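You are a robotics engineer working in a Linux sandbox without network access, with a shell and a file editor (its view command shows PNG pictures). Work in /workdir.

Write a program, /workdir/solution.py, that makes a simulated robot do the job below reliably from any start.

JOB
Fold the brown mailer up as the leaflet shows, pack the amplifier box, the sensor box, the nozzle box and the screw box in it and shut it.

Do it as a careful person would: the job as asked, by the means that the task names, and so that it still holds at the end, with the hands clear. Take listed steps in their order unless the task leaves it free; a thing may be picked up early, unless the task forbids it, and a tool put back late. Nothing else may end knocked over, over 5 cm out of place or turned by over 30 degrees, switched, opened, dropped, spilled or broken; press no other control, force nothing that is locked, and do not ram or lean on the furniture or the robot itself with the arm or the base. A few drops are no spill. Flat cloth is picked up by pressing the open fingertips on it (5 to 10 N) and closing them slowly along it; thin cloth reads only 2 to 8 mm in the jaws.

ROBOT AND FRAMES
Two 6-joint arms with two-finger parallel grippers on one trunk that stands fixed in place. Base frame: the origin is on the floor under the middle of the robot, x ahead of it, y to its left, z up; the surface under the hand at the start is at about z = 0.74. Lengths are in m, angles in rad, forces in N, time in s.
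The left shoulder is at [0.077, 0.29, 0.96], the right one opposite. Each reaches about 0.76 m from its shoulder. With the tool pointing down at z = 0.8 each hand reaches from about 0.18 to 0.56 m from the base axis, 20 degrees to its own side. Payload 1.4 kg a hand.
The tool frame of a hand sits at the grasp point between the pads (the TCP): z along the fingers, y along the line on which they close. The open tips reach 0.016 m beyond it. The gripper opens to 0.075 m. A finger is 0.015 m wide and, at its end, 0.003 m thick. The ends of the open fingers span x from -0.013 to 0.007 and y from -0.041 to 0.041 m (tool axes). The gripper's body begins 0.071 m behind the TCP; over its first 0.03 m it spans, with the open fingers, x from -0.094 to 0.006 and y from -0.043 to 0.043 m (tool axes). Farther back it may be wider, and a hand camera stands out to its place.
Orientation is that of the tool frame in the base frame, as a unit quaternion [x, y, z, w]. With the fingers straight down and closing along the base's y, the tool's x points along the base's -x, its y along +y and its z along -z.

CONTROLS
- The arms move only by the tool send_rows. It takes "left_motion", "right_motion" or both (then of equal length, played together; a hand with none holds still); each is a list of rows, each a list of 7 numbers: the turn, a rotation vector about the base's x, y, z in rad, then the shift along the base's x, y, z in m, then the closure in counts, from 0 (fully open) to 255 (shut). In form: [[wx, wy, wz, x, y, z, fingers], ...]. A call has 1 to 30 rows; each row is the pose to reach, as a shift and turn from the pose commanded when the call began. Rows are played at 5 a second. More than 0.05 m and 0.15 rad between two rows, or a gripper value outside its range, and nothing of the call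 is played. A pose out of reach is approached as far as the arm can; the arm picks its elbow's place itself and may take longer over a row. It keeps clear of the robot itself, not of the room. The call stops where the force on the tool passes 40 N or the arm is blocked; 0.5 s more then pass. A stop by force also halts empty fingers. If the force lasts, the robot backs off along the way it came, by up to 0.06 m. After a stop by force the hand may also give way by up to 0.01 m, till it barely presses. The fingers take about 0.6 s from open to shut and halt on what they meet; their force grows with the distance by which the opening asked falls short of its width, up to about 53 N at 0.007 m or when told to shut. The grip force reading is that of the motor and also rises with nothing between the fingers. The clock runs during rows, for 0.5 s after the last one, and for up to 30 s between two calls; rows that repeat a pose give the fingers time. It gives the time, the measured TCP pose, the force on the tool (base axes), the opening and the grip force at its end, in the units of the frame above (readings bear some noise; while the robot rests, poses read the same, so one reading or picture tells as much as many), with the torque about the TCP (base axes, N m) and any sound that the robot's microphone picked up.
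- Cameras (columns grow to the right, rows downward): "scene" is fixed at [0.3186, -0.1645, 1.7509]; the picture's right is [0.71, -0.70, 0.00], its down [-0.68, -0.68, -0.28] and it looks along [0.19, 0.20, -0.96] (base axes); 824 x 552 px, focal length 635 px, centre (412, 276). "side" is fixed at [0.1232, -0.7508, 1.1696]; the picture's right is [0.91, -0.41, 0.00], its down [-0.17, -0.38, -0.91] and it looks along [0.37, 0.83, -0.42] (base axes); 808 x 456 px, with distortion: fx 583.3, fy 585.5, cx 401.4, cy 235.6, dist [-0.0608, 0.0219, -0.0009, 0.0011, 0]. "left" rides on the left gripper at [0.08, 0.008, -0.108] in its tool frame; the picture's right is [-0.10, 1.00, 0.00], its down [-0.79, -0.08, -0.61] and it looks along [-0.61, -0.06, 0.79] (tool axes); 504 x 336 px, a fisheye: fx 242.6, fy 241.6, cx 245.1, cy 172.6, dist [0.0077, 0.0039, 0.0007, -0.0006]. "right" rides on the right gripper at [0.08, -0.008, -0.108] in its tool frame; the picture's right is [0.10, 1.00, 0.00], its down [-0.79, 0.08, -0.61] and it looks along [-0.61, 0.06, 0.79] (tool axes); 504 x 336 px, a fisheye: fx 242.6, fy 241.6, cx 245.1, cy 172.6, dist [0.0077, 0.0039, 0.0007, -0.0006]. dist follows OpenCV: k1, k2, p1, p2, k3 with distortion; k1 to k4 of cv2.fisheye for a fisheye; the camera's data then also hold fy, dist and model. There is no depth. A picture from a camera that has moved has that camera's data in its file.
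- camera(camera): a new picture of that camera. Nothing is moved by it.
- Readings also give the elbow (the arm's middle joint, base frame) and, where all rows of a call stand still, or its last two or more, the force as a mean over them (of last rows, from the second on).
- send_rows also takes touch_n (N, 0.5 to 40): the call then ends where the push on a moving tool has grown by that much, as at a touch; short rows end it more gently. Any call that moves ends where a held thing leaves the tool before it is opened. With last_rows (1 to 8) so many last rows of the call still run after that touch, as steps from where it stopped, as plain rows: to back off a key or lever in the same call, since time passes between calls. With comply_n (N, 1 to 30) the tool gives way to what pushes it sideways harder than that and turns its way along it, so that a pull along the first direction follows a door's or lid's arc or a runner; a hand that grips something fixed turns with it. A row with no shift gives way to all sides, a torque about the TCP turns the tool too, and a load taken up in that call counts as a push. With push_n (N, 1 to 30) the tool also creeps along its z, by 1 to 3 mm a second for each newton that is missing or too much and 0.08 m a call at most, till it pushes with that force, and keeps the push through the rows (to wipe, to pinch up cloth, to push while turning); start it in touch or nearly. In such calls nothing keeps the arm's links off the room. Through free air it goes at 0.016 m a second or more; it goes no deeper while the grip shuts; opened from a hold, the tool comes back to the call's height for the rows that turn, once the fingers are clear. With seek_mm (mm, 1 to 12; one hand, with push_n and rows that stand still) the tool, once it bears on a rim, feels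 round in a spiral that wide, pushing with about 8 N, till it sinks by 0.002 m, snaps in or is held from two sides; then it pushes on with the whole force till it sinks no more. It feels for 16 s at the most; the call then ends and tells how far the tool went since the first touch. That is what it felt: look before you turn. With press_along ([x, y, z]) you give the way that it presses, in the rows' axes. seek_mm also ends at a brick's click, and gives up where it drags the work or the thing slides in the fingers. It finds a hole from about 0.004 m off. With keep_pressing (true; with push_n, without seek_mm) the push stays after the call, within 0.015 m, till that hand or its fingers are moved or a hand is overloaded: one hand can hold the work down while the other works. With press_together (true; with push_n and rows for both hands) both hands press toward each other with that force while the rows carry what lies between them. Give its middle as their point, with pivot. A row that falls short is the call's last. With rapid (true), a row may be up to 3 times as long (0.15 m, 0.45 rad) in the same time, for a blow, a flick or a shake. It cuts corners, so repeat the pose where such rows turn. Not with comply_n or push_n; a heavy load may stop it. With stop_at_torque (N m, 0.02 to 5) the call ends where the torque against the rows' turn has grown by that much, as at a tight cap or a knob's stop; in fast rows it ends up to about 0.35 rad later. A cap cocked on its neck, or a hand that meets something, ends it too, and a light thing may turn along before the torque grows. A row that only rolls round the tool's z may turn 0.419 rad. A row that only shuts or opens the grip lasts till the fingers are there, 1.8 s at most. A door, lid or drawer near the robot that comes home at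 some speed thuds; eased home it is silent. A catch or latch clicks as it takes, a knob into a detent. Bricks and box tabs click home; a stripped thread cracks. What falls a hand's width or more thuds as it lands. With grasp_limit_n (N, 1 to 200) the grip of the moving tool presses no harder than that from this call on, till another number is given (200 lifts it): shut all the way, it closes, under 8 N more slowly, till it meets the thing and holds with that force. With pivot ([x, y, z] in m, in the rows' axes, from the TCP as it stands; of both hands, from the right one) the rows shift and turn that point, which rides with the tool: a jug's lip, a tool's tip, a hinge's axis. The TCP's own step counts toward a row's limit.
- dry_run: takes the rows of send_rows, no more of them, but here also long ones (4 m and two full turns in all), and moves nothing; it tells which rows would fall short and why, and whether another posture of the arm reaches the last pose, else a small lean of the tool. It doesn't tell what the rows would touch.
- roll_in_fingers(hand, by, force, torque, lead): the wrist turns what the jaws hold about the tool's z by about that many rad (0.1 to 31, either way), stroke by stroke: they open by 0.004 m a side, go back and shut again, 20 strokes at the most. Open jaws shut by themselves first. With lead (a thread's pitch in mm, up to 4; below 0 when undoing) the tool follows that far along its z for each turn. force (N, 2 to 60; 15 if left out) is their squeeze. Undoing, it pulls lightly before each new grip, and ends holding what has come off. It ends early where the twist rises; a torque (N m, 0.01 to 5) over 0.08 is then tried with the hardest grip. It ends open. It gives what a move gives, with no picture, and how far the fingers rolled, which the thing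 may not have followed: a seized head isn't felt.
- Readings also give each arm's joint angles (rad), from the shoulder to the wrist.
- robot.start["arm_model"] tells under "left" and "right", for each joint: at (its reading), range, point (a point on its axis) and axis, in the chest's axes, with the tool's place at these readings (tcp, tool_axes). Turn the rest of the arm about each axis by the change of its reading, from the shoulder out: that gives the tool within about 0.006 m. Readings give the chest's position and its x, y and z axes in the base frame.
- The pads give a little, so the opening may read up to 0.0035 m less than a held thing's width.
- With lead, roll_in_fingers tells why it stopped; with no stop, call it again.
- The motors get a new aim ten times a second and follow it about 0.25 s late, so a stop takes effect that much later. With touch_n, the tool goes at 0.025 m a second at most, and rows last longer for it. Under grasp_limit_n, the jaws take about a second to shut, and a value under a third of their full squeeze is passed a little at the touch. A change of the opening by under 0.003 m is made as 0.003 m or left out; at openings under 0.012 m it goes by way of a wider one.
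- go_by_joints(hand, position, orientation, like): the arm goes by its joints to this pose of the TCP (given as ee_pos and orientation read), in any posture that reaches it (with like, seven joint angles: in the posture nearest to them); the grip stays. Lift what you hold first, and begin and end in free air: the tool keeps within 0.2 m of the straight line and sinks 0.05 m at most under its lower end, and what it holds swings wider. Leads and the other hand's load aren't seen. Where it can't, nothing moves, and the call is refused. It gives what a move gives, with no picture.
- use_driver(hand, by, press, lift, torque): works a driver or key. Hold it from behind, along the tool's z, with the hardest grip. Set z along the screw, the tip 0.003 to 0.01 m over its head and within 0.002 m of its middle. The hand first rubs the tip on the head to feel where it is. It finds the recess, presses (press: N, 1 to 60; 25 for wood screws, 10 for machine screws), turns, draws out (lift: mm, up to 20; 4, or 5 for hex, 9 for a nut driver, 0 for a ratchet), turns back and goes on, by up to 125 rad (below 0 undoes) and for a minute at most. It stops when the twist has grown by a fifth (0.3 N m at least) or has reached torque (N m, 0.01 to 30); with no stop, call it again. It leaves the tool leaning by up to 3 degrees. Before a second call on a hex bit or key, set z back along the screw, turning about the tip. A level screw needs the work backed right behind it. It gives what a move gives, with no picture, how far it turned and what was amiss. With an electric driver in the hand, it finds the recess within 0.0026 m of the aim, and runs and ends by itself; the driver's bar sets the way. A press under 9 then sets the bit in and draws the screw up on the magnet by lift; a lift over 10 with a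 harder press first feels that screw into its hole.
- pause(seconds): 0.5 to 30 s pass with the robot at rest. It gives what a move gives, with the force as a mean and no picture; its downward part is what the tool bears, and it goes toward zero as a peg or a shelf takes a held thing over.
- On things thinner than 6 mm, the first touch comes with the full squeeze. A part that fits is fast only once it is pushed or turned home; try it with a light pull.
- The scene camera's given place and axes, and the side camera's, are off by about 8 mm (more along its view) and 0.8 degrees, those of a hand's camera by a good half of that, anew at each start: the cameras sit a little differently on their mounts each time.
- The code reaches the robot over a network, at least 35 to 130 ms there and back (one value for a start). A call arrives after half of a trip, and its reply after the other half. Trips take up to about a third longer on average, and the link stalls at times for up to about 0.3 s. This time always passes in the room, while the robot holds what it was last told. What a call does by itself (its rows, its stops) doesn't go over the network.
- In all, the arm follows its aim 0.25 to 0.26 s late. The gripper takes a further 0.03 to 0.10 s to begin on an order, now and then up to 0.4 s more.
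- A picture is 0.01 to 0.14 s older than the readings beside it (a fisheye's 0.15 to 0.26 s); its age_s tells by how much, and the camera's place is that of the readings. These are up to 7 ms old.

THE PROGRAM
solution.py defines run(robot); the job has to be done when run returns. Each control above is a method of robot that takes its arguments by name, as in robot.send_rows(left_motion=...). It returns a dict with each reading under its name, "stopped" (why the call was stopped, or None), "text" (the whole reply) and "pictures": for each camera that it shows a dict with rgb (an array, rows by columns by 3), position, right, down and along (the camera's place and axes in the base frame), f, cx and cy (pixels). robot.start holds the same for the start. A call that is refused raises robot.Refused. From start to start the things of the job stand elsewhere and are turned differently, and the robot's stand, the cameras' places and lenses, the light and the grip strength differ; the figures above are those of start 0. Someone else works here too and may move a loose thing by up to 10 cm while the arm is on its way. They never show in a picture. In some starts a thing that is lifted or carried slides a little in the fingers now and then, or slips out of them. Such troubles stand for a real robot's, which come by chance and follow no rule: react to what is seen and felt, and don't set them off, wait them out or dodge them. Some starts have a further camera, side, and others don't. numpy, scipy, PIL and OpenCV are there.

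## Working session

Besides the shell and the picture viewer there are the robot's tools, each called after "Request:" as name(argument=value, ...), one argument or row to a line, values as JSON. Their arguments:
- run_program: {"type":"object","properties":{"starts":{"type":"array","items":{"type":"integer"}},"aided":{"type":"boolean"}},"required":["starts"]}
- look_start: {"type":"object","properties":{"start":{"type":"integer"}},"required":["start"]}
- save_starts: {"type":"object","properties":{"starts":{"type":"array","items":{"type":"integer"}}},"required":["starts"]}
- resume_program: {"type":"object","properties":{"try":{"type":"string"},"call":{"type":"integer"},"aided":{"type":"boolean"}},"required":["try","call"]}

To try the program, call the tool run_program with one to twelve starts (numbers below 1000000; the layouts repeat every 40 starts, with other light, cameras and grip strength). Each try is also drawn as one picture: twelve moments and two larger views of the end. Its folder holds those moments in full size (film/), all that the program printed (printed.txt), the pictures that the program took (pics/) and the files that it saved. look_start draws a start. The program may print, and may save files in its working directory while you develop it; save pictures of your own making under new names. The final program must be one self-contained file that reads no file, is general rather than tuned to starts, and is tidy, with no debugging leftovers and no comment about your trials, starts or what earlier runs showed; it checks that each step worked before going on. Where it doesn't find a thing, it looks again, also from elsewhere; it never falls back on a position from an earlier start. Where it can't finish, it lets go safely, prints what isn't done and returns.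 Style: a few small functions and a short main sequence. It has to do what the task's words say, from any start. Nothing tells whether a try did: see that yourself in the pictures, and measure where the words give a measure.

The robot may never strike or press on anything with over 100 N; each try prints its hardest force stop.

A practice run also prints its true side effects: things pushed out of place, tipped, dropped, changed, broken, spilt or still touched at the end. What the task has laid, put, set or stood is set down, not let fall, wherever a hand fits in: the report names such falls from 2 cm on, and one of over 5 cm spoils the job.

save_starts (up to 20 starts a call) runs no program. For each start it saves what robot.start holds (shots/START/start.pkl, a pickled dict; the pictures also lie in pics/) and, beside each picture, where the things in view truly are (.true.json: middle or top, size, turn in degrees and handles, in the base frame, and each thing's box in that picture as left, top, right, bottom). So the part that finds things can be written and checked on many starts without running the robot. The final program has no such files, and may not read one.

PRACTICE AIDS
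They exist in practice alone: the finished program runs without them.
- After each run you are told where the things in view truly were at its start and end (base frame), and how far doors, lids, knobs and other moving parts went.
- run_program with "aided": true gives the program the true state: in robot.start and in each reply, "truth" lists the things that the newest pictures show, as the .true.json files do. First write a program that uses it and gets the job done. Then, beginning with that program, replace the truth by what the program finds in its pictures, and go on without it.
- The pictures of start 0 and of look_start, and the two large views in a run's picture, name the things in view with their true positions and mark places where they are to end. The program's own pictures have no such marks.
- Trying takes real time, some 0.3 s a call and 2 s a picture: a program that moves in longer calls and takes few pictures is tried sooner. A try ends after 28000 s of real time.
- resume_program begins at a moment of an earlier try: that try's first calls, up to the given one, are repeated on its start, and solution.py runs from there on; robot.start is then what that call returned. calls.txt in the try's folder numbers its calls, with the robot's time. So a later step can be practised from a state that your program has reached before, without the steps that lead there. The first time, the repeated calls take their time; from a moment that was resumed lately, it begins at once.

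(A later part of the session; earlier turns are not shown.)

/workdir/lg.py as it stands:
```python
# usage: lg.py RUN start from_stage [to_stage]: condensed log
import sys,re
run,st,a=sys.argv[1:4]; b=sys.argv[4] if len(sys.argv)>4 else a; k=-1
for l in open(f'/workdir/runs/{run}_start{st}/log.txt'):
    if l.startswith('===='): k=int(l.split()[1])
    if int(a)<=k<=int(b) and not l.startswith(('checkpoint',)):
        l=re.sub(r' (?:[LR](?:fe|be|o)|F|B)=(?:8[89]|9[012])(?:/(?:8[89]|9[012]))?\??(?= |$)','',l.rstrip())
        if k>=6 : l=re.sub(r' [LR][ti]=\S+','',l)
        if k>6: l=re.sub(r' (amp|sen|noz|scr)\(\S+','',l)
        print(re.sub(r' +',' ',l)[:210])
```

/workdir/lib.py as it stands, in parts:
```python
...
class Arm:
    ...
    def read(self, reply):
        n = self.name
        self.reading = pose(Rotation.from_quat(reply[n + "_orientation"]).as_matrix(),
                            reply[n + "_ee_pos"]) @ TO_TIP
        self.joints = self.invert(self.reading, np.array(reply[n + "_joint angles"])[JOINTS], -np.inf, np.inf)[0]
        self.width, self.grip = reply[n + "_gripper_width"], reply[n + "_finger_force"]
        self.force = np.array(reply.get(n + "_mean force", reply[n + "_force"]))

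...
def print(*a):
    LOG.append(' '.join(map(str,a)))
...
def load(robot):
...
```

```bash
cd /workdir; head -22 runs/110_start7/log.txt | sed -E 's/ +/ /g; s/flap=\S+ lid=\S+ B=91//; s/Lbe.*\|//' | cut -c1-150; ls runs/110_start7/*.jpg | tr '\n' ' '
```

```text
[276] wp7:   ([0.411, -0.004, 0.741], 2.0, 0)
 left tip [-11. 200.9 2.5] goal [ -8.7 200.1 3.5] F [-2.1 2.4 4.8] w 46.0 g 0.1 rot 0.2
[278] wp8:   ([0.411, -0.004, 0.741], 2.0, 0)
 left tip [-11.3 201. 2.2] goal [ -8.7 200.1 3.5] F [2.3 0.1 7.6] w 45.9 g 0.0 rot 0.3
[280] wp9:   ([0.411, -0.004, 0.741], 2.0, 0)
 left tip [-11. 189.9 3.4] goal [ -8.6 193.1 3.5] F [-0.8 4.5 5.3] w 46.3 g 1.3 rot 1.1
[282] wp10:   ([0.411, -0.004, 0.741], 2.0, 0)
 left tip [-10.9 187.9 3.8] goal [ -8.6 191.1 3.5] F [-6.1 9.9 5.3] w 46.7 g 3.9 rot 1.1
[284] wp11:  Lo=2  ([0.411, -0.004, 0.741], 2.0, 0)
 left tip [-10.4 187.8 10.5] goal [ -8.6 190.9 11.8] F [-2.7 8.7 -2.6] w 46.7 g 4.3 rot 0.9
[286] wp12:  Lt=5 Li=5 Lo=2  ([0.411, -0.004, 0.741], 2.0, 0)
 left tip [-10.7 186.7 20.2] goal [ -8.6 189.8 22. ] F [-0.7 8.4 -4.4] w 46.6 g 3.4 rot 1.0
[288] wp13:  Lt=12 Li=12 Lo=3  ([0.411, -0.004, 0.741], 2.0, 0)
 left tip [-10.1 182.5 34.5] goal [ -8.6 187.2 34.1] F [ 4. 5.8 -2. ] w 46.5 g 2.7 rot 1.1
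[290] wp14:  Lt=27 Li=20  ([0.411, -0.004, 0.741], 2.0, 0)
 left tip [-10.4 171.2 48.8] goal [ -8.6 182.6 47.7] F [ 0.3 6. -1.7] w 46.3 g 1.9 rot 2.1
[292] wp16:  Lt=27? Li=20?  ([0.411, -0.004, 0.741], 2.0, 0)
 left tip [ -8.6 133.7 78.1] goal [ -8.5 166.3 76.3] F [-0.3 0.9 -4. ] w 45.9 g 0.1 rot 6.8
[294] wp18:  Lt=11 Li=4  ([0.411, -0.004, 0.741], 2.0, 0)
 left tip [-11.4 211.3 41. ] goal [ -8.8 212.7 43.1] F [-0.4 -0.3 3.2] w 45.9 g 0.1 rot 0.6
[297] wp7:  Lt=8 Li=4  ([0.411, -0.004, 0.741], 2.0, 0)
 left tip [-10.8 201. 2.7] goal [ -8.7 200.1 3.5] F [-2.2 0.9 4.9] w 45.9 g 0.1 rot 0.4
runs/110_start7/s254_right.jpg runs/110_start7/s258_right.jpg runs/110_start7/s261_right.jpg runs/110_start7/s263_right.jpg runs/110_start7/s265_right.jpg runs/110_start7/s275_left.jpg runs/110_start7/s277_left.jpg runs/110_start7/s279_left.jpg runs/110_start7/s281_left.jpg runs/110_start7/s283_left.jpg runs/110_start7/s285_left.jpg runs/110_start7/s287_left.jpg runs/110_start7/s289_left.jpg runs/110_start7/s291_left.jpg runs/110_start7/s293_left.jpg runs/110_start7/s296_left.jpg runs/110_start7/s298_left.jpg runs/110_start7/s300_left.jpg runs/110_start7/s302_left.jpg runs/110_start7/s304_left.jpg runs/110_start7/s306_left.jpg runs/110_start7/s308_left.jpg runs/110_start7/s310_left.jpg runs/110_start7/s312_left.jpg runs/110_start7/s314_left.jpg 
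```

```bash
cd /workdir; grep -n "edge_lift" src/*.py; sed -n 110,200p src/g_fold.py
```

```text
src/g_fold.py:34:def edge_lift(R, side, shapes, panel, spot, hinge, squeeze, opening=OPEN):
src/g_fold.py:162:    path = edge_lift(inward(mailer, arm, 7), arm.side, shapes, "flap", (270, 0), mailer.point("back", 54, 0, 1.5), 10.5)
src/h_sides.py:71:    return edge_lift(astride(mailer, side, 9, 16), side, shapes, ("inner", side), (-8, side * 214.5),


def back_off(T, by):
    return T @ pose(p=[0, 0, -by * MM])


# ---------------------------------------------------------------- back and front wall, lid to one side

# The wall's angle, the hand's lean, its push and the share of that which goes into friction.
FLATTEN = [(140, 27, 13, 0.45), (147, 22, 22, 0.45)]
EASE = [(138, 27, 6, 0.45), (125, 35, 2, 0.45), (105, 45, 0, 0), (80, 55, 0, 0), (55, 58, 0, 0)]


def lid_and_front_hand(hands, mailer):
    return (hands.left, hands.right) if mailer.place[1, 0] > 0 else (hands.right, hands.left)


def facing(mailer, yaw, lean, toward):
    """A hand's attitude, counted from the mailer's axis that points away from the robot."""
    return turned(mailer.place, -90 * np.sign(mailer.place[1, 0]))[:3, :3] @ attitude(yaw, lean, toward)


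def inward(mailer, arm, lean):
    return facing(mailer, 0, lean, -90 * arm.side)


def wall_arc(mailer, arm, wall, spot, rows):
    return [touch(mailer.bent({wall: angle}), wall, spot, inward(mailer, arm, lean), force, drag)
            for angle, lean, force, drag in rows]


def push_round(hands, mailer, arm, wall, spot, angles):
    """Push a wall round its crease."""
    shapes = {angle: mailer.bent({wall: angle}) for angle in angles}
    steps = [(pose(inward(mailer, arm, np.interp(angle, [85, 135], [60, 45])), shape.point(wall, *spot)), SHUT, shape.frame(wall))
             for angle, shape in shapes.items()]
    keep_up(hands, arm, steps, (0, 0, 2), (-5, 0, 0), (5, 0, 15))


def flatten_wall(hands, mailer, arm, wall, spot):
    """Press a wall down and keep it there till its crease has set."""
    hands.move({arm: wall_arc(mailer, arm, wall, spot, FLATTEN)}, speed=0.04)
    hands.pause(20)
    dbg(hands, 'flat')
    hands.move({arm: wall_arc(mailer, arm, wall, spot, EASE)}, speed=0.07)
    hands.move({arm: [back_off(arm.goal, 60), shifted(back_off(arm.goal, 60), [0, 0.12 * arm.side, 0])]}, speed=0.15)


def swing_lid(hands, mailer, arm):
    """Raise the tuck flap's edge off the table, take the flap and swing the lid and back wall up by it."""
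    shapes = [mailer.bent({"back": min(0.3 * a, 5), "lid": a - min(0.3 * a, 5), "flap": min(0.3 * a, 7)})
              for a in (0, 3, 7, 12, 18, 24, 30, 36, 40)]
    path = edge_lift(inward(mailer, arm, 7), arm.side, shapes, "flap", (270, 0), mailer.point("back", 54, 0, 1.5), 10.5)
    follow(hands, {arm: path[:10]})
    hands.move({arm: path[10:]}, speed=0.1)
    dbg(hands, 'lifted')
    R = inward(mailer, arm, 60)
    ready, under = (pose(R, mailer.point("floor", u, 0, 6) - arm.side * R[:, 1] * 0.0275) for u in (290, 242))
    hands.move({arm: [(above(ready, 45), 0.055), above(ready, 15)]})
    hands.move({arm: [ready, under]}, speed=0.04)

    def swung(back, lid, force=1):
        shape = mailer.bent({"back": back, "lid": lid})
        return (pose(inward(mailer, arm, max(18, 90 - back - lid)), shape.point("flap", 237, 0, 1.5)),
                force * (3 * shape.normal("flap") + 2 * shape.outward("flap")))

    hands.move({arm: [(swung(8, 12)[0], 0.015), SHUT, swung(10, 14, 0), swung(25, 15), swung(45, 15), swung(75, 12)]}, speed=0.1)
    dbg(hands, 'swung')
    check_pinch(arm)
    hands.move({arm: [swung(45, 12, 0), 0.05, back_off(swung(45, 12)[0], 70)]})


def bend_lid_back(hands, mailer, arm):
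    """While the back wall is held down, push the lid up and back, so that it will stand clear of the opening."""
    R = inward(mailer, arm, 58)
    path = [touch(mailer.bent({"back": 138, "lid": angle}), "lid", (207, 0), R, force)
            for angle, force in ((10, 0), (-15, 0), (-40, -2.5))]
    hands.move({arm: [SLACK, back_off(arm.goal, 90), *path]})
    hands.pause(10)
    dbg(hands, 'lid back')
    hands.move({arm: [(back_off(arm.goal, 170), SLACK)]})


def fold_back(hands, mailer):
    arm, holder = lid_and_front_hand(hands, mailer)
    lying, mailer = mailer.angles["back"] < 18, Mailer(mailer.place)
    hold = pose(inward(mailer, holder, 58), mailer.point("floor", -10, 0, 4))
    follow(hands, {holder: press_path(hold, along(mailer.place, 5, 0, -15))})
    if lying:
        swing_lid(hands, mailer, arm)
    way_under = [wall_arc(mailer, arm, "back", (u, 0), [(angle, lean, 0, 0)])[0][0]
```

```bash
cd /workdir; for s in 18 13; do echo "#### $s"; python3 lg.py 109 $s 7 9 | sed -E 's/ +/ /g; s/[LR](fe|be|o|t|i)=\S+ //g; s/ (amp|sen|noz|scr)\(\S+//g; s/B=\S+ //; s/F=9\S+ //' | cut -c1-170 | head -62; done
```

```text
#### 18
==== 7 turn_wings_in t 936 real 1840
[386] wrenched: lid=-20 flap=-3 Rw=111 | ([0.406, -0.001, 0.742], 1.0, 0)
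 left tip [-55.7 47.7 43.9] goal [-53.7 46.3 47. ] F [ 1.3 0.9 14.4] w 2.4 g 55.3 rot 0.7
[390] flat: lid=-17 flap=-3 Rw=161 | ([0.411, 0.004, 0.741], 4.0, 0)
 left tip [-56.1 47.5 43.7] goal [-56.6 44.4 47. ] F [-0.4 1.8 15. ] w 2.5 g 55.2 rot 2.2
 right tip [ 70.5 -75.5 120.2] goal [ 59.7 -56.4 113.8] F [-1.5 -7.9 3. ] w 6.7 g 5.6 rot 2.5
[394] SEE q0.99 [410.8 -0.2] 2.9 err [ 1.8 -2.2] -0.1 lid=-22/-23? Rw=90/80?
[400] wrenched: Lw=111 lid=-20 flap=-3? Rw=80? | ([0.41, 0.002, 0.742], 2.0, 0)
 right tip [-53. -54.9 42.6] goal [-52.6 -51. 47. ] F [-0. -0.2 15.6] w 2.4 g 54.9 rot 0.7
[404] flat: Lw=172 lid=-15 flap=-3 Rw=80 | ([0.416, -0.004, 0.741], -1.0, 0)
 left tip [ 68.3 71.5 123. ] goal [ 59.2 54.3 113.8] F [-4.6 9.6 4. ] w 3.7 g 18.7 rot 2.4
 right tip [-53.8 -54.7 42.6] goal [-55.9 -47.8 47. ] F [-0.9 -2.1 15.6] w 2.5 g 54.9 rot 2.3
[408] SEE q0.99 [415. -5.3] -0.2 err [ 1. -2.3] -0.2 lid=-22/-22? Lw=93/93? Rw=90/80?
==== 8 shut t 1024 real 2032
[413] wrenched: Lw=93 lid=-40 flap=102 Rw=80? | ([0.414, -0.004, 0.742], -1.0, 0)
 left tip [113.9 36.7 142.9] goal [111.6 33.3 144.6] F [1.7 1.7 6. ] w 2.1 g 55.3 rot 0.9
 right tip [-52.9 -53.4 41. ] goal [-52.3 -50. 47. ] F [ 0.1 0.3 14.4] w 2.4 g 55.3 rot 0.8
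[418] pulled: Lw=93 lid=25 flap=81 Rw=80 | ([0.414, -0.004, 0.741], -1.0, 0)
 left tip [ 23.4 34.3 144.4] goal [ 35.4 29.2 156.1] F [-13.1 6.5 0.7] w 72.9 g 1.0 rot 3.2
 keep [-4 0 0] [-0.2 -5.8 1.1]
 keep [-4. 0. 0.2] [-1.3 -5.2 -0.1]
 keep [-4.3 0. 0.2] [-4.2 -4.4 4.6]
 keep [-5. 0. 1.] [-3.1 -4.3 4.9]
 keep [-5.6 0. 1.9] [-2.5 -4.4 3.4]
[424] V: Lw=93 lid=25 flap=125 Rw=80 | ([0.425, -0.006, 0.741], -3.0, 0)
 left tip [ 6.2 32. 127.2] goal [ 4.2 27.5 123.5] F [1.9 0.6 7.6] w 30.4 g 3.7 rot 1.0
 keep [-3 0 2] [-0.1 -2.8 10.6]
 keep [-3. 0. 3.9] [ 0. -3. 8.1]
 keep [-3. 0. 5.4] [-0.2 -3.5 6.9]
 keep [-3. 0. 6.6] [-0.7 -3.3 5.7]
 keep [-3.2 0. 7.6] [-0.5 -2.6 10. ]
 keep [-3.3 0. 9.4] [-0.6 -2.6 8.8]
 keep [-3.4 0. 11. ] [-0.6 -2.8 7.5]
 STOP 433 send_rows stopped in row 2 (left hand): the arm was blocked (hand on something outsid
 keep [-3.5 0. 12. ] [ -5.4 -3. -23.3]
 keep [-4. 0. 7.8] [ -4.3 -3.3 -21.3]
 keep [-4. 0. 4.] [ -2.5 -4.3 -17.3]
 keep [-4. 0. 0.9] [ -1.7 -4.7 -15.3]
 keep [-4. 0. 0.] [ 0.2 -5.5 2.2]
 keep [-4. 0. 0.4] [ 4. -2.9 13. ]
 keep [-3.2 0. 2.7] [ 1.3 -2.4 8.6]
 keep [-3. 0. 4.3] [ 0.9 -2.4 7.8]
 keep [-2.8 0. 5.7] [ 0.8 -2.4 7.2]
[443] in: Lw=89 lid=27 flap=141 Rw=73 | ([0.378, -0.015, 0.741], 1.0, 0)
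 left tip [24.7 38.2 79.2] goal [21.4 35.9 72.7] F [-1.6 2.4 14.7] w 35.7 g 5.4 rot 1.7
[445] shut: Lw=89 lid=-16 flap=100 Rw=73 | ([0.377, -0.016, 0.741], 1.0, 0)
 left tip [37.7 43.8 85. ] goal [-3.2 40.9 68.5] F [ 1.8 2.6 22.3] w 63.3 g 1.5 rot 9.5
[451] SEE q0.62 [305.2 57.6] -4.5 err [ 1.2 -3.4] -0.5 lid=6/-11? flap=58/90? Lw=90/89 Rw=90/73?
[455] SEE-left q0.88 [301.2 56.1] -4.3 err [-2.8 -4.9] -0.3 flap=58/87 Lw=90/89 Rw=90/73
[460] wrenched: Lw=89 lid=-42 flap=107 Rw=73 | ([0.303, 0.06, 0.742], -5.0, 0)
 left tip [110.8 31.3 142.4] goal [109.2 30.4 144.6] F [0.8 2.6 7.2] w 2.1 g 55.2 rot 0.7
 right tip [-54.3 -56. 42.4] goal [-54.8 -52.7 47. ] F [ 0.2 0.8 11.1] w 2.4 g 54.9 rot 1.0
[465] pulled: Lw=89 lid=-9 flap=88 Rw=73 | ([0.303, 0.06, 0.741], -5.0, 0)
 left tip [ 31.6 34.8 140.7] goal [ 33. 26.4 156.1] F [-4.2 -0.4 -0.5] w 72.0 g 0.0 rot 2.7
 keep [-4 0 0] [ 9.8 -8.6 10.9]
 keep [-2.2 0. 2. ] [ 6.1 -8.7 -0.1]
 keep [-1.1 0. 1.9] [ 5.6 -7.8 -1.4]
 keep [-0.1 0. 1.7] [ 4.1 -5.6 -6.5]
 keep [0. 0. 0.5] [-1.9 -5.3 1.9]
 keep [-0.3 0. 0.9] [-4.5 -3.8 6.4]
 keep [-1.2 0. 2. ] [-3.8 -3.7 6.2]
 keep [-1.8 0. 3.1] [-3.9 -3.8 5.8]
#### 13
==== 7 turn_wings_in t 1068 real 1989
[413] wrenched: lid=-22 flap=-2? Rw=111 | ([0.459, -0.008, 0.743], 1.0, 1)
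 left tip [-53.8 50.7 43.3] goal [-51.1 47.1 47. ] F [ 0.1 -0.8 14.8] w 2.4 g 52.1 rot 0.8
[417] flat: lid=-16 flap=-2 Rw=172 | ([0.464, -0.001, 0.742], 5.0, 0)
 left tip [-54. 49.7 43. ] goal [-53.3 44.1 47. ] F [ 0.4 2. 16.3] w 2.6 g 51.7 rot 2.1
 right tip [ 69.5 -74.9 119.9] goal [ 62.6 -57.2 113.8] F [-12.4 -6.8 0.9] w 4.0 g 13.6 rot 2.2
[421] SEE q0.99 [464.9 -2.9] 3.3 err [ 1.9 -0.9] -0.7 lid=-20/-25? Rw=90/92?
[427] wrenched: Lw=111 lid=-20 flap=-2? Rw=92? | ([0.463, -0.002, 0.742], 3.0, 1)
 right tip [-54.2 -50.1 42.7] goal [-51.8 -49.3 47. ] F [ 3. -0.4 14. ] w 2.4 g 52.1 rot 0.7
[431] flat: Lw=172 lid=-15 flap=-2 Rw=92 | ([0.468, -0.009, 0.742], -1.0, 0)
 left tip [ 69.8 72.7 120.9] goal [ 60.9 57.1 113.8] F [2. 8.9 2.6] w 3.5 g 25.0 rot 2.2
 right tip [-53.5 -50. 42.6] goal [-53.4 -45.9 47. ] F [-1.3 -0.5 14.9] w 2.6 g 52.1 rot 2.2
[435] SEE q0.99 [468.6 -8.7] 1.0 err [ 2.6 -0.7] 0.0 lid=-20/-24? Lw=93/92? Rw=90/92?
==== 8 shut t 1163 real 2198
[440] wrenched: Lw=92 lid=-40 flap=103 Rw=92 | ([0.467, -0.008, 0.741], 1.0, 0)
 left tip [114.3 34.1 142.9] goal [112.6 32.3 144.6] F [-1.4 1.4 6.4] w 2.2 g 51.6 rot 1.6
 right tip [-54.3 -51.4 42.3] goal [-52.4 -48.8 47. ] F [ 2.2 -1. 14. ] w 2.4 g 52.3 rot 0.6
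[445] pulled: Lw=92 lid=14 flap=102 Rw=92 | ([0.458, -0.008, 0.741], 4.0, 0)
 left tip [ 36.5 27.9 142.8] goal [ 46.8 26.7 156.1] F [-3.4 -0.5 3.4] w 72.2 g 0.7 rot 2.9
 keep [-4 0 0] [ 5.8 -4.3 -3.1]
 keep [-3. 0. -0.6] [ 2.5 -4. -0.8]
 keep [-2.5 0. -0.7] [-2.7 -2.9 0. ]
 keep [-3. 0. -0.7] [-6.7 -2.9 0.3]
 keep [-4.2 0. -0.7] [-3.5 -3.9 -1.2]
[451] V: Lw=92 lid=28 flap=122 Rw=92 | ([0.474, -0.007, 0.741], 0.0, 0)
 left tip [ 7.1 29. 126.3] goal [ 9.6 25.1 123.5] F [ 9.9 -4.2 7. ] w 32.1 g 1.2 rot 1.2
 keep [-3 0 2] [-3.5 -2.4 -4. ]
 keep [-3.6 0. 1.3] [-1.9 -2.6 0.5]
 keep [-4. 0. 1.4] [ 3.1 -1.7 3.9]
 keep [-3.4 0. 2.1] [ 4.1 -1.5 4.2]
 keep [-2.7 0. 2.8] [ 3.4 -0.3 2.3]
 keep [-2.1 0. 3.2] [ 1.4 -0.9 -1.1]
[459] in: Lw=92 lid=73 flap=113 Rw=92 | ([0.484, -0.009, 0.741], 0.0, 0)
 left tip [-31.3 27.4 71.1] goal [-32.2 26.5 72.7] F [ 1.4 -1.6 3.2] w 35.2 g 3.0 rot 0.4
[461] shut: Lw=92 lid=92 flap=88 Rw=92 | ([0.47, -0.003, 0.741], 5.0, 0)
 left tip [-43.9 33.1 63.5] goal [-41.8 27.3 68.5] F [-7.3 2.6 11.7] w 62.7 g 0.1 rot 1.9
[465] SEE q0.99 [472. -3.4] 5.3 err [ 2. -0.4] 0.3 lid=90/92? flap=90/88? Lw=90/92? Rw=90/92?
[469] SEE-left q0.99 [470.5 -4.7] 4.9 err [ 0.5 -1.7] -0.1 lid=90/92 flap=90/88 Lw=90/92 Rw=90/92
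[472] pressed: F=89.4 Lw=92 lid=92 flap=88 Rw=92 | ([0.47, -0.003, 0.741], 5.0, 0)
 left tip [-34.1 1.7 54.5] goal [-29.6 -1.6 61. ] F [ 3.3 -2.3 13.4] w 0.0 g 39.8 rot 1.2
[476] SEE q0.99 [472.6 -3.2] 5.3 err [ 2.6 -0.2] 0.3 lid=90/92? flap=90/88? Lw=90/92? Rw=90/92?
[480] SEE-left q0.99 [470.6 -5.4] 5.1 err [ 0.6 -2.4] 0.1 lid=90/92 flap=90/88 Lw=90/92 Rw=90/92
```

```bash
cd /workdir; cat > wings.py <<'E'
import sys,re,glob
for r in sys.argv[1:]:
  for d in sorted(glob.glob(f'runs/{r}_start*')):
    L=open(d+'/log.txt').read().split('\n'); st=0; out=[]
    for i,l in enumerate(L):
        if l.startswith('===='): st=int(l.split()[1])
        if st==7 and ' flat:' in l:
            t=[x for x in L[i+1:i+3] if 'tip' in x and float(re.search(r'goal \[ *(\S+)',x)[1])>0]
            if not t: continue
            S='L' if 'left' in t[0] else 'R'
            nxt=[x for x in L[i:] if 'SEE' in x][0]
            g=lambda p,s:(re.search(p,s) or [0,'-'])[1]
            out.append(f"{S} {g(S+r'w=(\S+)',l)} w{g(r' w (\S+)',t[0])} g{g(r' g (\S+)',t[0])} ->{g(S+r'w=(\S+)',nxt)}")
    print(d[5:],' | '.join(out))
E
sed -i "s/out.append(f\"{S} .*/out.append(' '.join([S,g(S+r'w=(\\\\S+)',l),'w',g(r' w (\\\\S+)',t[0]),'g',g(r' g (\\\\S+)',t[0]),'->',g(S+r'w=(\\\\S+)',nxt)]))/" wings.py; python3 wings.py 101 109
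```

```text
101_start1 R 172 w 3.4 g 48.9 -> 90/91? | L 172 w 3.2 g 47.3 -> 94/92?
101_start10 R 172 w 3.2 g 44.4 -> 90/90? | L 172 w 3.2 g 45.9 -> 92/91?
101_start11 R 172 w 3.4 g 38.6 -> 90/91? | L 172 w 3.4 g 45.7 -> 91/91?
101_start13 R 172 w 3.3 g 49.9 -> 90/91? | L 172 w 3.3 g 47.7 -> 92/91?
101_start14 R 172 w 3.7 g 31.2 -> 90/90? | L 172 w 3.4 g 35.9 -> 92/91?
101_start15 
101_start16 R 172 w 3.2 g 53.8 -> 90/89? | L 172 w 3.2 g 51.0 -> 92/90?
101_start2 R 172 w 3.1 g 53.1 -> 90/91? | L 172 w 3.4 g 44.1 -> 92/90?
101_start3 R 172 w 3.2 g 46.2 -> 93/91? | L 172 w 3.6 g 38.0 -> 90/90?
101_start4 R 172 w 4.0 g 10.0 -> 90/93? | L 172 w 3.2 g 57.4 -> 90/91?
101_start5 R 172 w 3.9 g 10.2 -> 90/92? | L 172 w 3.2 g 56.9 -> 91/90?
101_start8 R 172 w 3.4 g 43.3 -> 90/91? | L 172 w 3.4 g 42.3 -> 92/90?
109_start11 
109_start13 R 172 w 4.0 g 13.6 -> 90/92? | L 172 w 3.5 g 25.0 -> 93/92?
109_start15 R 172 w 4.3 g 13.3 -> 90/91? | L 172 w 4.3 g 17.2 -> 94/92?
109_start16 R 172 w 3.8 g 12.7 -> 90/90? | L 172 w 4.2 g 13.2 -> 94/92?
109_start17 R 172 w 3.4 g 46.0 -> 86/85? | L 172 w 4.1 g 14.6 -> 93/93?
109_start18 R 161 w 6.7 g 5.6 -> 90/80? | L 172 w 3.7 g 18.7 -> 93/93?
109_start2 R 163 w 3.7 g 14.4 -> 90/87? | R 172 w 3.4 g 48.9 -> 90/92? | L 172 w 3.7 g 35.2 -> 90/87?
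109_start22 R 172 w 2.6 g 45.0 -> 90/90? | L 172 w 3.8 g 35.6 -> 90/90?
109_start23 R 172 w 3.9 g 18.1 -> 92/92? | L 172 w 3.3 g 45.6 -> 90/91?
109_start24 R 172 w 4.0 g 13.5 -> 90/94? | L 172 w 3.8 g 30.2 -> 92/91?
109_start6 R 172 w 3.9 g 33.1 -> 90/90? | L 172 w 3.9 g 17.6 -> 93/92?
109_start7 
```

```bash
cd /workdir; cat > close.py <<'E'
import sys,re,glob
g=lambda p,s:(re.search(p,s) or [0,'-'])[1]
for r in sys.argv[1:]:
  for d in sorted(glob.glob(f'runs/{r}_start*' if '_' not in r else 'runs/'+r)):
    L=open(d+'/log.txt').read().split('\n'); st=0 if L[0].startswith('cal') else 8; out=[]
    for i,l in enumerate(L):
        if l.startswith('===='): st=int(l.split()[1])
        m=re.match(r'\[\d+\] (wrenched|pulled|V|in|shut|trouble):',l)
        if st==8 and m:
            t=[x for x in L[i+1:i+3] if 'left tip' in x]
            x=g(r'\(\[(\S+),',l)
            out.append(f"{m[1][:4]} {g(r'lid=(-?[0-9]+)',l)}/{g(r'flap=(-?[0-9]+)',l)} x{x[2:]}"+(' g'+g(r' g ([0-9.]+)',t[0]) if t and m[1] in('V','in') else ''))
        if st==8 and l.startswith('TROUBLE'): out.append('!'+l.split('>')[-1][:30]+'\n     ')
    if out: print(d[5:],' '.join(out[:14]))
E
python3 close.py 101
```

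```text
101_start1 wren -40/103 x41 pull 19/91 x41 V 14/138 x41 g3.2 in 68/136 x41 g2.9 shut 92/88 x4
101_start10 wren -37/100 x407 pull 16/55 x407 ! Failed('the card does not giv
      trou 20/53 x407 wren -29/11 x382 ! Failed('the card is not betwe
      trou -29/11 x382 wren -37/102 x384 pull 17/47 x384 V 38/-35 x384 g0.1 in 88/-5 x36 g0.1 ! Failed('lid and flap are not 
      trou 88/-5 x36 ! Failed('it found no way there
     
101_start11 wren -40/102 x408 pull 16/56 x408 ! Stopped('stopped in row 1 (le
      trou 31/100 x409 wren -38/103 x409 pull 16/55 x409 V 30/38 x409 g0.1 in 87/31 x386 g0.0 ! Failed('lid and flap are not 
      trou 87/31 x386 wren -22/89 x407 pull 37/13 x407 V 50/-42 x402 g0.1 in 88/-6 x384 g0.1
101_start13 wren -38/101 x473 pull 20/95 x473 V 22/127 x473 g0.9 in 66/129 x481 g2.3 shut 92/88 x467
101_start14 wren -40/102 x405 pull 20/90 x405 V 17/138 x405 g2.2 in 70/137 x404 g2.4 shut 91/89 x396
101_start16 wren -42/104 x405 pull 19/91 x405 V 17/140 x405 g2.6 in 59/142 x403 g2.7 shut 91/91 x396
101_start2 wren -42/105 x42 pull 18/88 x42 V 20/135 x42 g1.0 in 65/138 x421 g3.1 shut 92/88 x411
101_start3 wren -39/102 x406 pull 14/58 x406 V 16/137 x407 g3.0 in 62/139 x406 g3.1 shut 91/89 x399
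101_start4 wren -39/102 x419 pull 19/89 x419 V 16/139 x419 g2.4 in 68/137 x418 g3.1 shut 92/88 x41
101_start5 wren -39/102 x426 pull 20/93 x426 V 21/133 x426 g1.8 in 66/138 x428 g3.0 shut 92/88 x418
101_start8 wren -40/103 x395 pull 19/89 x395 V 15/136 x396 g3.1 in 66/138 x395 g3.9 shut 92/88 x388
```

```bash
cd /workdir; for s in 1 13 14 16 2 3 4 5 8; do python3 lg.py 101 $s 8 9 | awk '/\] V:/{f=1} /\] in:/{f=0} f&&/keep/' | sed -E 's/ +/ /g; s/\[ /[/g; s/keep//; s/ ?\]/]/g' | awk '{printf "%s/%s ", $3,$6}' | tr -d ']'; echo; done; sed -n 1,239p src/f_look.py
```

```text
2/3.4 2.6/5.2 3.5/3.2 4.1/-2.8 3.6/-1.4 
2/-1.9 1.7/-0.3 1.6/2.7 2.1/4.7 2.9/4. 
2/2.6 2.5/4. 3.2/2.7 3.7/-1.3 3.4/-3.2 
2/-0.7 1.9/2.2 2.3/4.5 3.1/3.5 3.7/3.6 
2/-3.3 1.4/-0.6 1.3/5.5 2.3/4.5 3.1/3.8 3.8/0.5 
2/-0.5 1.9/2.2 2.3/2.3 2.7/3. 3.3/3.4 
2/1.5 2.3/3.4 2.9/4. 3.6/2.2 4./-1.5 
2/-3.5 1.4/-0.5 1.3/4.4 2.1/4.2 2.8/5.2 3.8/1.7 
2/1. 2.2/2.9 2.7/1.7 3./3.3 3.6/-0.3 


# ---------------------------------------------------------------- finding things

SIZES = {"amplifier": (84, 36), "sensor": (56, 38), "nozzle": (72, 28), "screw": (46, 34)}
COLOURS = {"amplifier": (175, 172, 168), "nozzle": (190, 155, 55), "screw": (50, 110, 65), "sensor": (45, 80, 145)}
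GREY, BROWN, LABEL, PRINT = (118, 122, 128), (115, 88, 60), (190, 188, 184), (150, 148, 145)
BOX_HEIGHT = 0.018
TABLE_SIZE = np.array([0.445, 0.85])
SQUARE = np.array([(1, 1), (1, -1), (-1, -1), (-1, 1)]) / 2


def box_picture(name, ground, yaw, foot, cell):
    """How a box looks in a plan of its top, in which its foot appears shifted."""
    size = MM * np.array(SIZES[name])
    half = int((np.linalg.norm(size) / 2 + 0.004) / cell)
    picture = np.full((4 * (2 * half + 1),) * 2 + (3,), ground, np.uint8)
    top, label, text = (SQUARE * size * share @ turn([0, 0, yaw])[:2, :2].T for share in (1, 0.84, (0.7, 0.58)))
    for corners, colour in ((np.r_[top, top + foot], 0.65 * np.array(COLOURS[name])), (top, COLOURS[name]),
                            (label, LABEL), (text, PRINT)):
        hull = cv2.convexHull(np.int32(16 * (4 * (corners[:, ::-1] / cell + half) + 1.5)))
        cv2.fillConvexPoly(picture, hull, tuple(map(float, colour)), shift=4)
    return cv2.resize(picture, None, fx=0.25, fy=0.25, interpolation=cv2.INTER_AREA).astype(np.float32)


def tints(rgb):
    """Brightness and two colour differences, on a scale on which the light only adds a constant."""
    return np.log(cv2.GaussianBlur(rgb, (0, 0), 0.7) + 8) @ np.float32([[0.3, 0.7, -0.6], [0.3, 0, 1.2], [0.3, -0.7, -0.6]])


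def box_plan(view, table, xs, ys):
    """A plan at the height of the boxes' tops, made plain where the picture does not show the table."""
    plan, shown = (view.plan(image, xs, ys, TABLE + BOX_HEIGHT) for image in (view.rgb, np.ones_like(view.grey)))
    x, y, z = view.T[:3, 3]
    (near, right), (_, left) = table
    stretch = (z - TABLE) / (z - TABLE - BOX_HEIGHT)
    shown *= np.outer(x + stretch * (xs - x) > near + 0.005, np.abs(y + stretch * (ys - y) - (left + right) / 2) < (left - right) / 2 - 0.005)
    return tints(np.float32(np.where(shown[..., None] > 0.99, plan, np.median(plan[shown >= shown.max()], 0))))


def match_box(view, table, name, ground, low, high, cell, yaws):
    """The pose in a rectangle of the table at which the picture looks most like a box, and how much so."""
    xs, ys = (np.arange(a - 0.05, b + 0.05, cell) for a, b in zip(low, high))
    plan, sight = box_plan(view, table, xs, ys), view.T[:3, 3] - np.r_[np.add(low, high) / 2, TABLE]
    best = -1, None
    for yaw in yaws:
        picture = box_picture(name, ground, yaw, BOX_HEIGHT * sight[:2] / sight[2], cell)
        near = cv2.dilate(np.uint8((picture != ground).any(2)), np.ones((2 * round(0.004 / cell) + 1,) * 2))
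        scores = cv2.matchTemplate(plan, tints(picture), cv2.TM_CCOEFF_NORMED, mask=near if ground == BROWN else None)
        _, score, _, (j, i) = cv2.minMaxLoc(np.nan_to_num(scores, posinf=0))
        if score > best[0]:
            best = score, flat(xs[i + len(picture) // 2], ys[j + len(picture) // 2], yaw)
    return best


def find_box(view, table, name, low, high, ground=GREY):
    """How well a box is seen, and its pose."""
    _, box = match_box(view, table, name, ground, low, high, 0.003, np.radians(np.arange(0, 180, 10)))
    return match_box(view, table, name, ground, box[:2, 3] - 0.005, box[:2, 3] + 0.005, MM,
                     yaw_of(box) + np.radians(np.arange(-12, 13, 1.5)))


def rises(grey):
    """How much a plan's brightness rises at each of its rows."""
    rise = np.clip(np.log(grey[4:] + 4) - np.log(grey[:-4] + 4), -0.5, 0.5)
    return np.pad((rise * (grey[4:] * grey[:-4] > 0)).mean(1), 2)


def find_table(grey, view, blank):
    """The table's part before the leaflet, as its near right and its far left corner."""
    cell, (x, y) = 0.002, blank[:2, 3]
    deep, wide = np.int32(np.round(TABLE_SIZE / cell))
    xs = x + np.arange(-0.3, TABLE_SIZE[0], cell)
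    edge, foot = (rises(view.plan(grey, xs, y + np.arange(-half, half, cell))) for half in (0.38, 0.15))
    near = xs[np.argmax(edge[:-deep] + 0.3 * foot[deep:])]
    ys = y + np.arange(-0.6, 0.6, cell)
    sides = rises(view.plan(grey, near + np.arange(0.03, 0.55, cell), ys).T)
    right = ys[np.argmax(sides[:-wide] - sides[wide:])]
    return np.array([near, right]), np.array([near, right]) + TABLE_SIZE


def work_places(table, blank):
    """Where the mailer is folded: first with its lid to one side, then with it away from the robot."""
    (near, right), (_, left) = table
    side = np.sign(blank[1, 0])
    y = np.clip([-0.06 * side, 0], right + 0.25, left - 0.25)
    return flat(np.clip(near + 0.19, 0.39, 0.44), y[0], side * np.pi / 2), flat(max(0.39, near + 0.1), y[1], 0)


def cover(view, solids, zoom=1):
    """The pixels that these convex solids hide."""
    mask = np.zeros(np.multiply(view.grey.shape, zoom), np.uint8)
    pixels = np.int32(16 * np.clip(zoom * view.project(np.concatenate(solids)) - 0.5, -5000, 5000))
    for corners in np.split(pixels, np.cumsum([len(solid) for solid in solids])[:-1]):
        cv2.fillConvexPoly(mask, cv2.convexHull(corners), 1, shift=4)
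    return mask


def filled(card):
    """Count what is enclosed by card as card."""
    outlines, _ = cv2.findContours(np.uint8(card > 0), cv2.RETR_EXTERNAL, cv2.CHAIN_APPROX_SIMPLE)
    inside = cv2.drawContours(np.zeros(card.shape, np.uint8), outlines, -1, 1, cv2.FILLED)
    return np.where(cv2.erode(inside, np.ones((5, 5))), 1, card)


def fit_mailer(view, card, expected, first):
    """Shift, turn and bend the expected mailer till it covers the card in the picture and nothing else.
    Returns how well it does so, and the mailer."""
    ears = [name for name in PANELS if "ear" in name[0]]
    names = ["back", "lid"] + ears
    names += [name for name in PANELS if name not in names and name != "floor"]
    if expected.angles["inner", 1] == expected.angles["inner", -1] == 90:
        names = ["back", "lid", "flap", ("wing", 1), ("wing", -1)]
    cost = np.array([1, 1, 2] + [0.3 if name in ears else {"lid": 1.5, "back": 10}.get(name, 4) for name in names])
    moves = list(np.eye(len(cost)))
    moves.insert(5, moves[3] - moves[4])
    card = cv2.resize(card, None, fx=2, fy=2)

    def shape(x):
        return Mailer(expected.place @ pose(turn([0, 0, x[2] / 150]), [x[0] * MM, x[1] * MM, 0]),
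                      expected.angles | {name: expected.angles[name] + by for name, by in zip(names, x[3:])})

    def score(x):
        solids = shape(x).solids()
        if min(solid[:, 2].min() for solid in solids) < TABLE - 0.0015:
            return -np.inf
        mask = cover(view, solids, 2)
        return cv2.mean(card, mask)[0] * cv2.countNonZero(mask) / 4 - cost @ np.abs(x)

    x = np.zeros(len(cost))
    best = score(x)
    for count, steps in (first, (10, (12, 6, 3, 1.5)), (None, (6, 3, 1.5, 0.7))):
        for step in steps:
            before = -np.inf
            while best > before + 3:
                before = best
                for move, by in product(moves[:count], (step, -step)):
                    while (new := score(x + by * move)) > best:
                        x, best = x + by * move, new
    return best, shape(x)


def search_mailer(view, card, place, shapes):
    """The best fit among these shapes and the share of the card that it explains. The search widens as
    long as that share is small. The first shape is the likeliest."""
    far, area, fits = (64, 32, 16, 8, 4, 2), max(1.0, card[card > 0].sum()), []
    searches = [(0, (6, (4, 2)), 0.95), (0, (3, far), 0.95), (0, (2, far[:4]), 0.88)]
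    for yaw, first, enough in searches + [(yaw, (3, far), 0.88) for yaw in (40, -40, 80, -80)]:
        for angles in shapes:
            score, mailer = fit_mailer(view, card, Mailer(turned(place, yaw), angles), first)
            fits.append((score / area + 0.005 * (angles is shapes[0]), mailer))
        share, mailer = max(fits, key=lambda fit: fit[0])
        if share > enough:
            break
    return share, mailer


def card_between(view, table, card):
    """For each pixel 1 where it is as brown as card and -1 where it is as grey as the table."""
    return np.float32(np.clip(4 * (view.brown - (table + card) / 2) / (card - table), -1, 1))


class Eye:
    """The calibrated scene camera, and what it has learnt of the room from its first picture."""

    def __init__(self, hands, view, blank):
        self.hands, self.T = hands, view.T
        self.table = low, high = find_table(view.grey * self.free(view), view, blank)
        self.places = work_places(self.table, blank)
        corners = (low + high + [0.2, 0]) / 2 + SQUARE * (high - low + [0.17, -0.03])
        top = cover(view, [np.c_[corners, np.full(4, TABLE)]]) > 0
        card = cover(view, Mailer(blank).solids())
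        self.brown = np.median(view.brown[top & (card == 0)]), np.median(view.brown[card > 0])
        self.dark = np.where(top, -1.0, 0.5) * np.median(view.grey[card > 0])
        drawings = np.uint8(self.card(view) > -0.3) > cv2.dilate(card, np.ones((7, 7)))
        self.plain = 1 - cv2.dilate(np.uint8(drawings), np.ones((3, 3)))

    def free(self, view):
        return 1 - cover(view, [solid for arm in self.hands.both for solid in arm.solids()])

    def card(self, view):
        return np.float32(np.clip((view.grey - self.dark) / 15, -1, card_between(view, *self.brown)))

    def view(self, arm=None):
        if arm:
            self.hands.pause()
            return View(self.hands.picture(arm.name), arm.true_pose() @ arm.lens)
        return View(self.hands.picture("scene"), self.T)

    def side_look(self, arm, place):
        """A slanting view from a hand's camera, and where it shows card against the table."""
        T = pose(attitude(-90 * arm.side, 27, -90 * arm.side), place[:3, 3] + [0, 0.17 * arm.side, 0.185])
        self.hands.travel({arm: [(T, OPEN)]})
        view = self.view(arm)
        park(self.hands, arm)
        low, high = self.table
        top = cover(view, [np.array(list(product(*np.linspace(low + 0.01, high - 0.01, 12).T, [TABLE])))]) > 0
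        top &= view.grey > 0.35 * np.median(view.grey[top])
        table = np.median(view.brown[top])
        return view, top * card_between(view, table, max(table + 0.08, np.percentile(view.brown[top], 97)))

    def mailer(self, place, *shapes, from_side=False):
        """The mailer as it lies now, sought from this place. The hands' cameras look for it if the
        scene camera fails, or if the lid's height matters and cannot be told from above."""
        for arm in (None, *self.hands.both):
            if arm:
                view, card = self.side_look(arm, place)
            else:
                view = self.view()
                card = self.card(view) * self.plain * self.free(view)
            share, mailer = search_mailer(view, filled(card), place, shapes)
            dbg_look(self, view, card, place, shapes, share, mailer, arm)
            if share > 0.78 and (arm or not from_side or mailer.angles["lid"] < -5):
                return mailer
        raise Failed("the mailer does not look as it should")

    def boxes(self, names, least=0.6):
        """Where these boxes are on the table. The hands' cameras look for what the scene camera misses."""
        found, (low, high) = {}, self.table
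        for x, arm in [(None, None), *product((0.29, 0.45), self.hands.both)]:
            if arm:
                self.hands.travel({arm: [pose(attitude(0, 5, 0), [x, 0.25 * arm.side, 1.0])]})
            view = self.view(arm)
            if arm:
                park(self.hands, arm)
            matches = {name: find_box(view, self.table, name, low, high + [0.1, 0]) for name in SIZES.keys() - found.keys()}
            for name, (score, box) in sorted(matches.items(), key=lambda match: -match[1][0]):
                print('   box', name, '%.2f' % score, box[:2, 3] / MM)
                if score > least and all(gap(box, other)[0] > 0.025 for other in found.values()):
                    found[name] = box
            if found.keys() >= set(names):
                break
        return {name: found[name] for name in names if name in found}

    def packed(self, mailer, name):
        middle, reach = mailer.place[:2, 3], np.array([0.035, 0.065])
        score, box = find_box(self.view(), self.table, name, middle - reach, middle + reach, BROWN)
        print('   packed', name, '%.2f' % score, apply(inverse(mailer.place), box[:3, 3]) / MM)
        return score > 0.62
```

```bash
cd /workdir; python3 lg.py 109 11 6 7 | sed -E 's/ +/ /g; s/[LR](fe|be|o|t|i)=\S+ //g' | cut -c1-190 | sed -n 18,60p; ls runs/109_start11/*.jpg | tail -8; for r in 101 102 109; do grep -l "held thing left" runs/${r}_start*/log.txt; done | tr '\n' ' '
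```

```text
 box amplifier 0.60 [418.2 51.6]
 box sensor 0.58 [442.2 -5.4]
 hand sees nozzle 0.80 [-1. 2.]
[369] SEE q0.99 [415.3 -4.2] 0.9 err [ 3.3 -0.2] -0.1 lid=-23/-23? amp(2,52,12,0,t0) sen(28,-3,12,-89,t0) noz(4,-50,12,-3,t0)
 packed nozzle 0.77 [ 3.2 -50.1 0. ]
 box screw 0.82 [ 512.2 -401.4]
 box amplifier 0.59 [415.2 48.6]
 box sensor 0.56 [443.2 -6.4]
 box nozzle 0.39 [418.2 -54.4]
 hand sees screw 0.86 [0. 2.]
 STOP 377 send_rows stopped in row 4 (right hand): the held thing left the tool; the commanded
TROUBLE <function move_box at 0x7efd6a0ea340> Stopped('stopped in row 4 (right hand): the held thing left the tool; the commanded pose is now the measured one')
[378] trouble: lid=-23? | ([0.412, -0.004, 0.741], 1.0, 0)
[384] SEE q1.00 [415.3 -4.2] 0.9 err [ 3.3 -0.2] -0.1 lid=-22/-23? amp(2,52,12,0,t0) sen(28,-3,12,-89,t0) noz(4,-50,12,-3,t0)
 packed screw 0.52 [-26.2 52.4 0. ]
 box amplifier 0.60 [415.2 48.6]
 box sensor 0.56 [443.2 -7.4]
 box nozzle 0.39 [418.2 -54.4]
 box screw 0.37 [ 527.2 -413.4]
 box screw 0.65 [ 539.2 -451.4]
 box sensor 0.64 [442.2 -8.4]
 box nozzle 0.60 [ 673.2 -342.4]
 box amplifier 0.58 [433.2 251.6]
 hand sees screw 0.65 [ 9. 35.]
TROUBLE <function move_box at 0x7efd6a0ea340> Failed('the box has been moved')
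[394] trouble: lid=-23? | ([0.412, -0.004, 0.741], 1.0, 0)
[398] SEE q1.00 [415.3 -4.2] 0.9 err [ 3.3 -0.2] -0.1 lid=-22/-23? amp(2,52,12,0,t0) sen(28,-3,12,-89,t0) noz(4,-50,12,-3,t0)
 packed screw 0.52 [-26.2 52.4 0. ]
 box amplifier 0.60 [415.2 48.6]
 box sensor 0.56 [443.2 -6.4]
 box nozzle 0.39 [418.2 -54.4]
 box screw 0.38 [ 527.2 -413.4]
 box screw 0.65 [ 538.2 -448.4]
 box sensor 0.64 [441.2 -7.4]
 box nozzle 0.62 [ 672.2 -342.4]
 box amplifier 0.57 [432.2 254.6]
 hand sees screw 0.65 [10. 31.]
TROUBLE <function move_box at 0x7efd6a0ea340> Failed('the box has been moved')
[408] trouble: lid=-23? | ([0.412, -0.004, 0.741], 1.0, 0)
[412] SEE q1.00 [415.3 -4.2] 0.9 err [ 3.3 -0.2] -0.1 lid=-22/-23? amp(2,52,12,0,t0) sen(28,-3,12,-89,t0) noz(4,-50,12,-3,t0)
 packed screw 0.52 [-26.2 52.4 0. ]
 box amplifier 0.60 [415.2 48.6]
 box sensor 0.56 [443.2 -6.4]
runs/109_start11/s313_left.jpg
runs/109_start11/s315_left.jpg
runs/109_start11/s317_left.jpg
runs/109_start11/s377_scene.jpg
runs/109_start11/s393_scene.jpg
runs/109_start11/s407_scene.jpg
runs/109_start11/s421_scene.jpg
runs/109_start11/s435_scene.jpg
runs/101_start13/log.txt runs/101_start14/log.txt runs/101_start16/log.txt runs/101_start2/log.txt runs/101_start3/log.txt runs/101_start8/log.txt runs/102_start11/log.txt runs/102_start13/log.txt runs/102_start17/log.txt runs/102_start20/log.txt runs/102_start3/log.txt runs/109_start11/log.txt runs/109_start13/log.txt runs/109_start23/log.txt runs/109_start24/log.txt runs/109_start6/log.txt runs/109_start7/log.txt 
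```

```bash
cd /workdir; cat > slips.py <<'E'
import sys,re,glob
for r in sys.argv[1:]:
  for d in sorted(glob.glob(f'runs/{r}_start*')):
    L=open(d+'/log.txt').read().split('\n'); st=-1; out=[]
    for i,l in enumerate(L):
        if l.startswith('===='): st=int(l.split()[1])
        if st in(0,6) and (l.startswith('TROUBLE') or 'STOP' in l): out.append(f'{st}:'+re.sub(r'.*(hand\)|>)','',l)[:40])
    if out: print(d[5:],out[:6])
E
python3 slips.py 101 102 109
```

```text
101_start1 ["0: Failed('the box has been moved')"]
101_start10 ["0: Failed('the box has been moved')"]
101_start14 ["0: Failed('the box has been moved')", '6:: the held thing left the tool; the comm', '6:: the held thing left the tool; the comm']
101_start16 ["0: Failed('the box has been moved')"]
101_start2 ['6:: the held thing left the tool; the comm', '6:: the held thing left the tool; the comm']
101_start8 ['6:: the held thing left the tool; the comm', '6:: the held thing left the tool; the comm']
102_start10 ["6: Failed('the box has been moved')"]
102_start11 ['6:: the held thing left the tool; the comm', '6:: the held thing left the tool; the comm']
102_start13 ['0:: the held thing left the tool; the comm', '0:: the held thing left the tool; the comm']
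102_start15 ["0: Failed('the box has been moved')"]
102_start16 ["6: Failed('the box has been moved')"]
102_start18 ["0: Failed('the box has been moved')", "6: Failed('the box has been moved')", "6: Failed('the box has been moved')", "6: Failed('the box has been moved')", "6: Failed('the box has been moved')"]
102_start20 ['6:: the held thing left the tool; the comm', '6:: the held thing left the tool; the comm']
102_start3 ["0: Failed('the box has been moved')"]
109_start11 ['6:: the held thing left the tool; the comm', '6:: the held thing left the tool; the comm', "6: Failed('the box has been moved')", "6: Failed('the box has been moved')", "6: Failed('the box has been moved')", "6: Failed('the box has been moved')"]
109_start13 ['0:: the held thing left the tool; the comm', '0:: the held thing left the tool; the comm']
109_start2 ["0: Failed('the box has been moved')"]
```

```bash
cd /workdir; ls runs/109_start11/pics | tail -42 | tr '\n' ' '
```

```text
434_scene.json 434_scene.png 438_scene.json 438_scene.png 439_scene.json 439_scene.png 440_scene.json 440_scene.png 443_left.json 443_left.png 447_right.json 447_right.png 448_scene.json 448_scene.png 452_scene.json 452_scene.png 453_scene.json 453_scene.png 454_scene.json 454_scene.png 457_left.json 457_left.png 461_right.json 461_right.png 462_scene.json 462_scene.png 466_scene.json 466_scene.png 467_scene.json 467_scene.png 468_scene.json 468_scene.png 471_left.json 471_left.png 475_right.json 475_right.png 476_scene.json 476_scene.png 480_scene.json 480_scene.png 481_scene.json 481_scene.png 
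```

```bash
cd /workdir; python3 - <<'E'
import cv2,numpy as np,json
from lib import *
d='runs/109_start11/pics/'
ims=[]
for n in ('440_scene','447_right','443_left'):
    import glob
    im=cv2.imread(d+n+'.png'); ims.append(cv2.resize(im,(824,552)))
s=cv2.imread(d+'440_scene.png'); 
j=json.load(open(d+'440_scene.json')); say(j.keys())
P=np.array([0.508,-0.414,0.757])-j['position']; u=j['f']*(P@j['right'])/(P@j['along'])+j['cx']; v=j['f']*(P@j['down'])/(P@j['along'])+j['cy']
c=s[int(v)-46:int(v)+46,int(u)-69:int(u)+69]; ims[2]=cv2.resize(c,(824,552),interpolation=cv2.INTER_CUBIC)
r=cv2.imread(d+'447_right.png'); ims.append(cv2.resize(r[60:200,150:360],(824,552),interpolation=cv2.INTER_CUBIC))
cv2.imwrite('v/m.png',np.vstack([np.hstack(ims[:2]),np.hstack(ims[2:])]))
E
```

```text
dict_keys(['position', 'right', 'down', 'along', 'f', 'cx', 'cy', 'age_s'])
```

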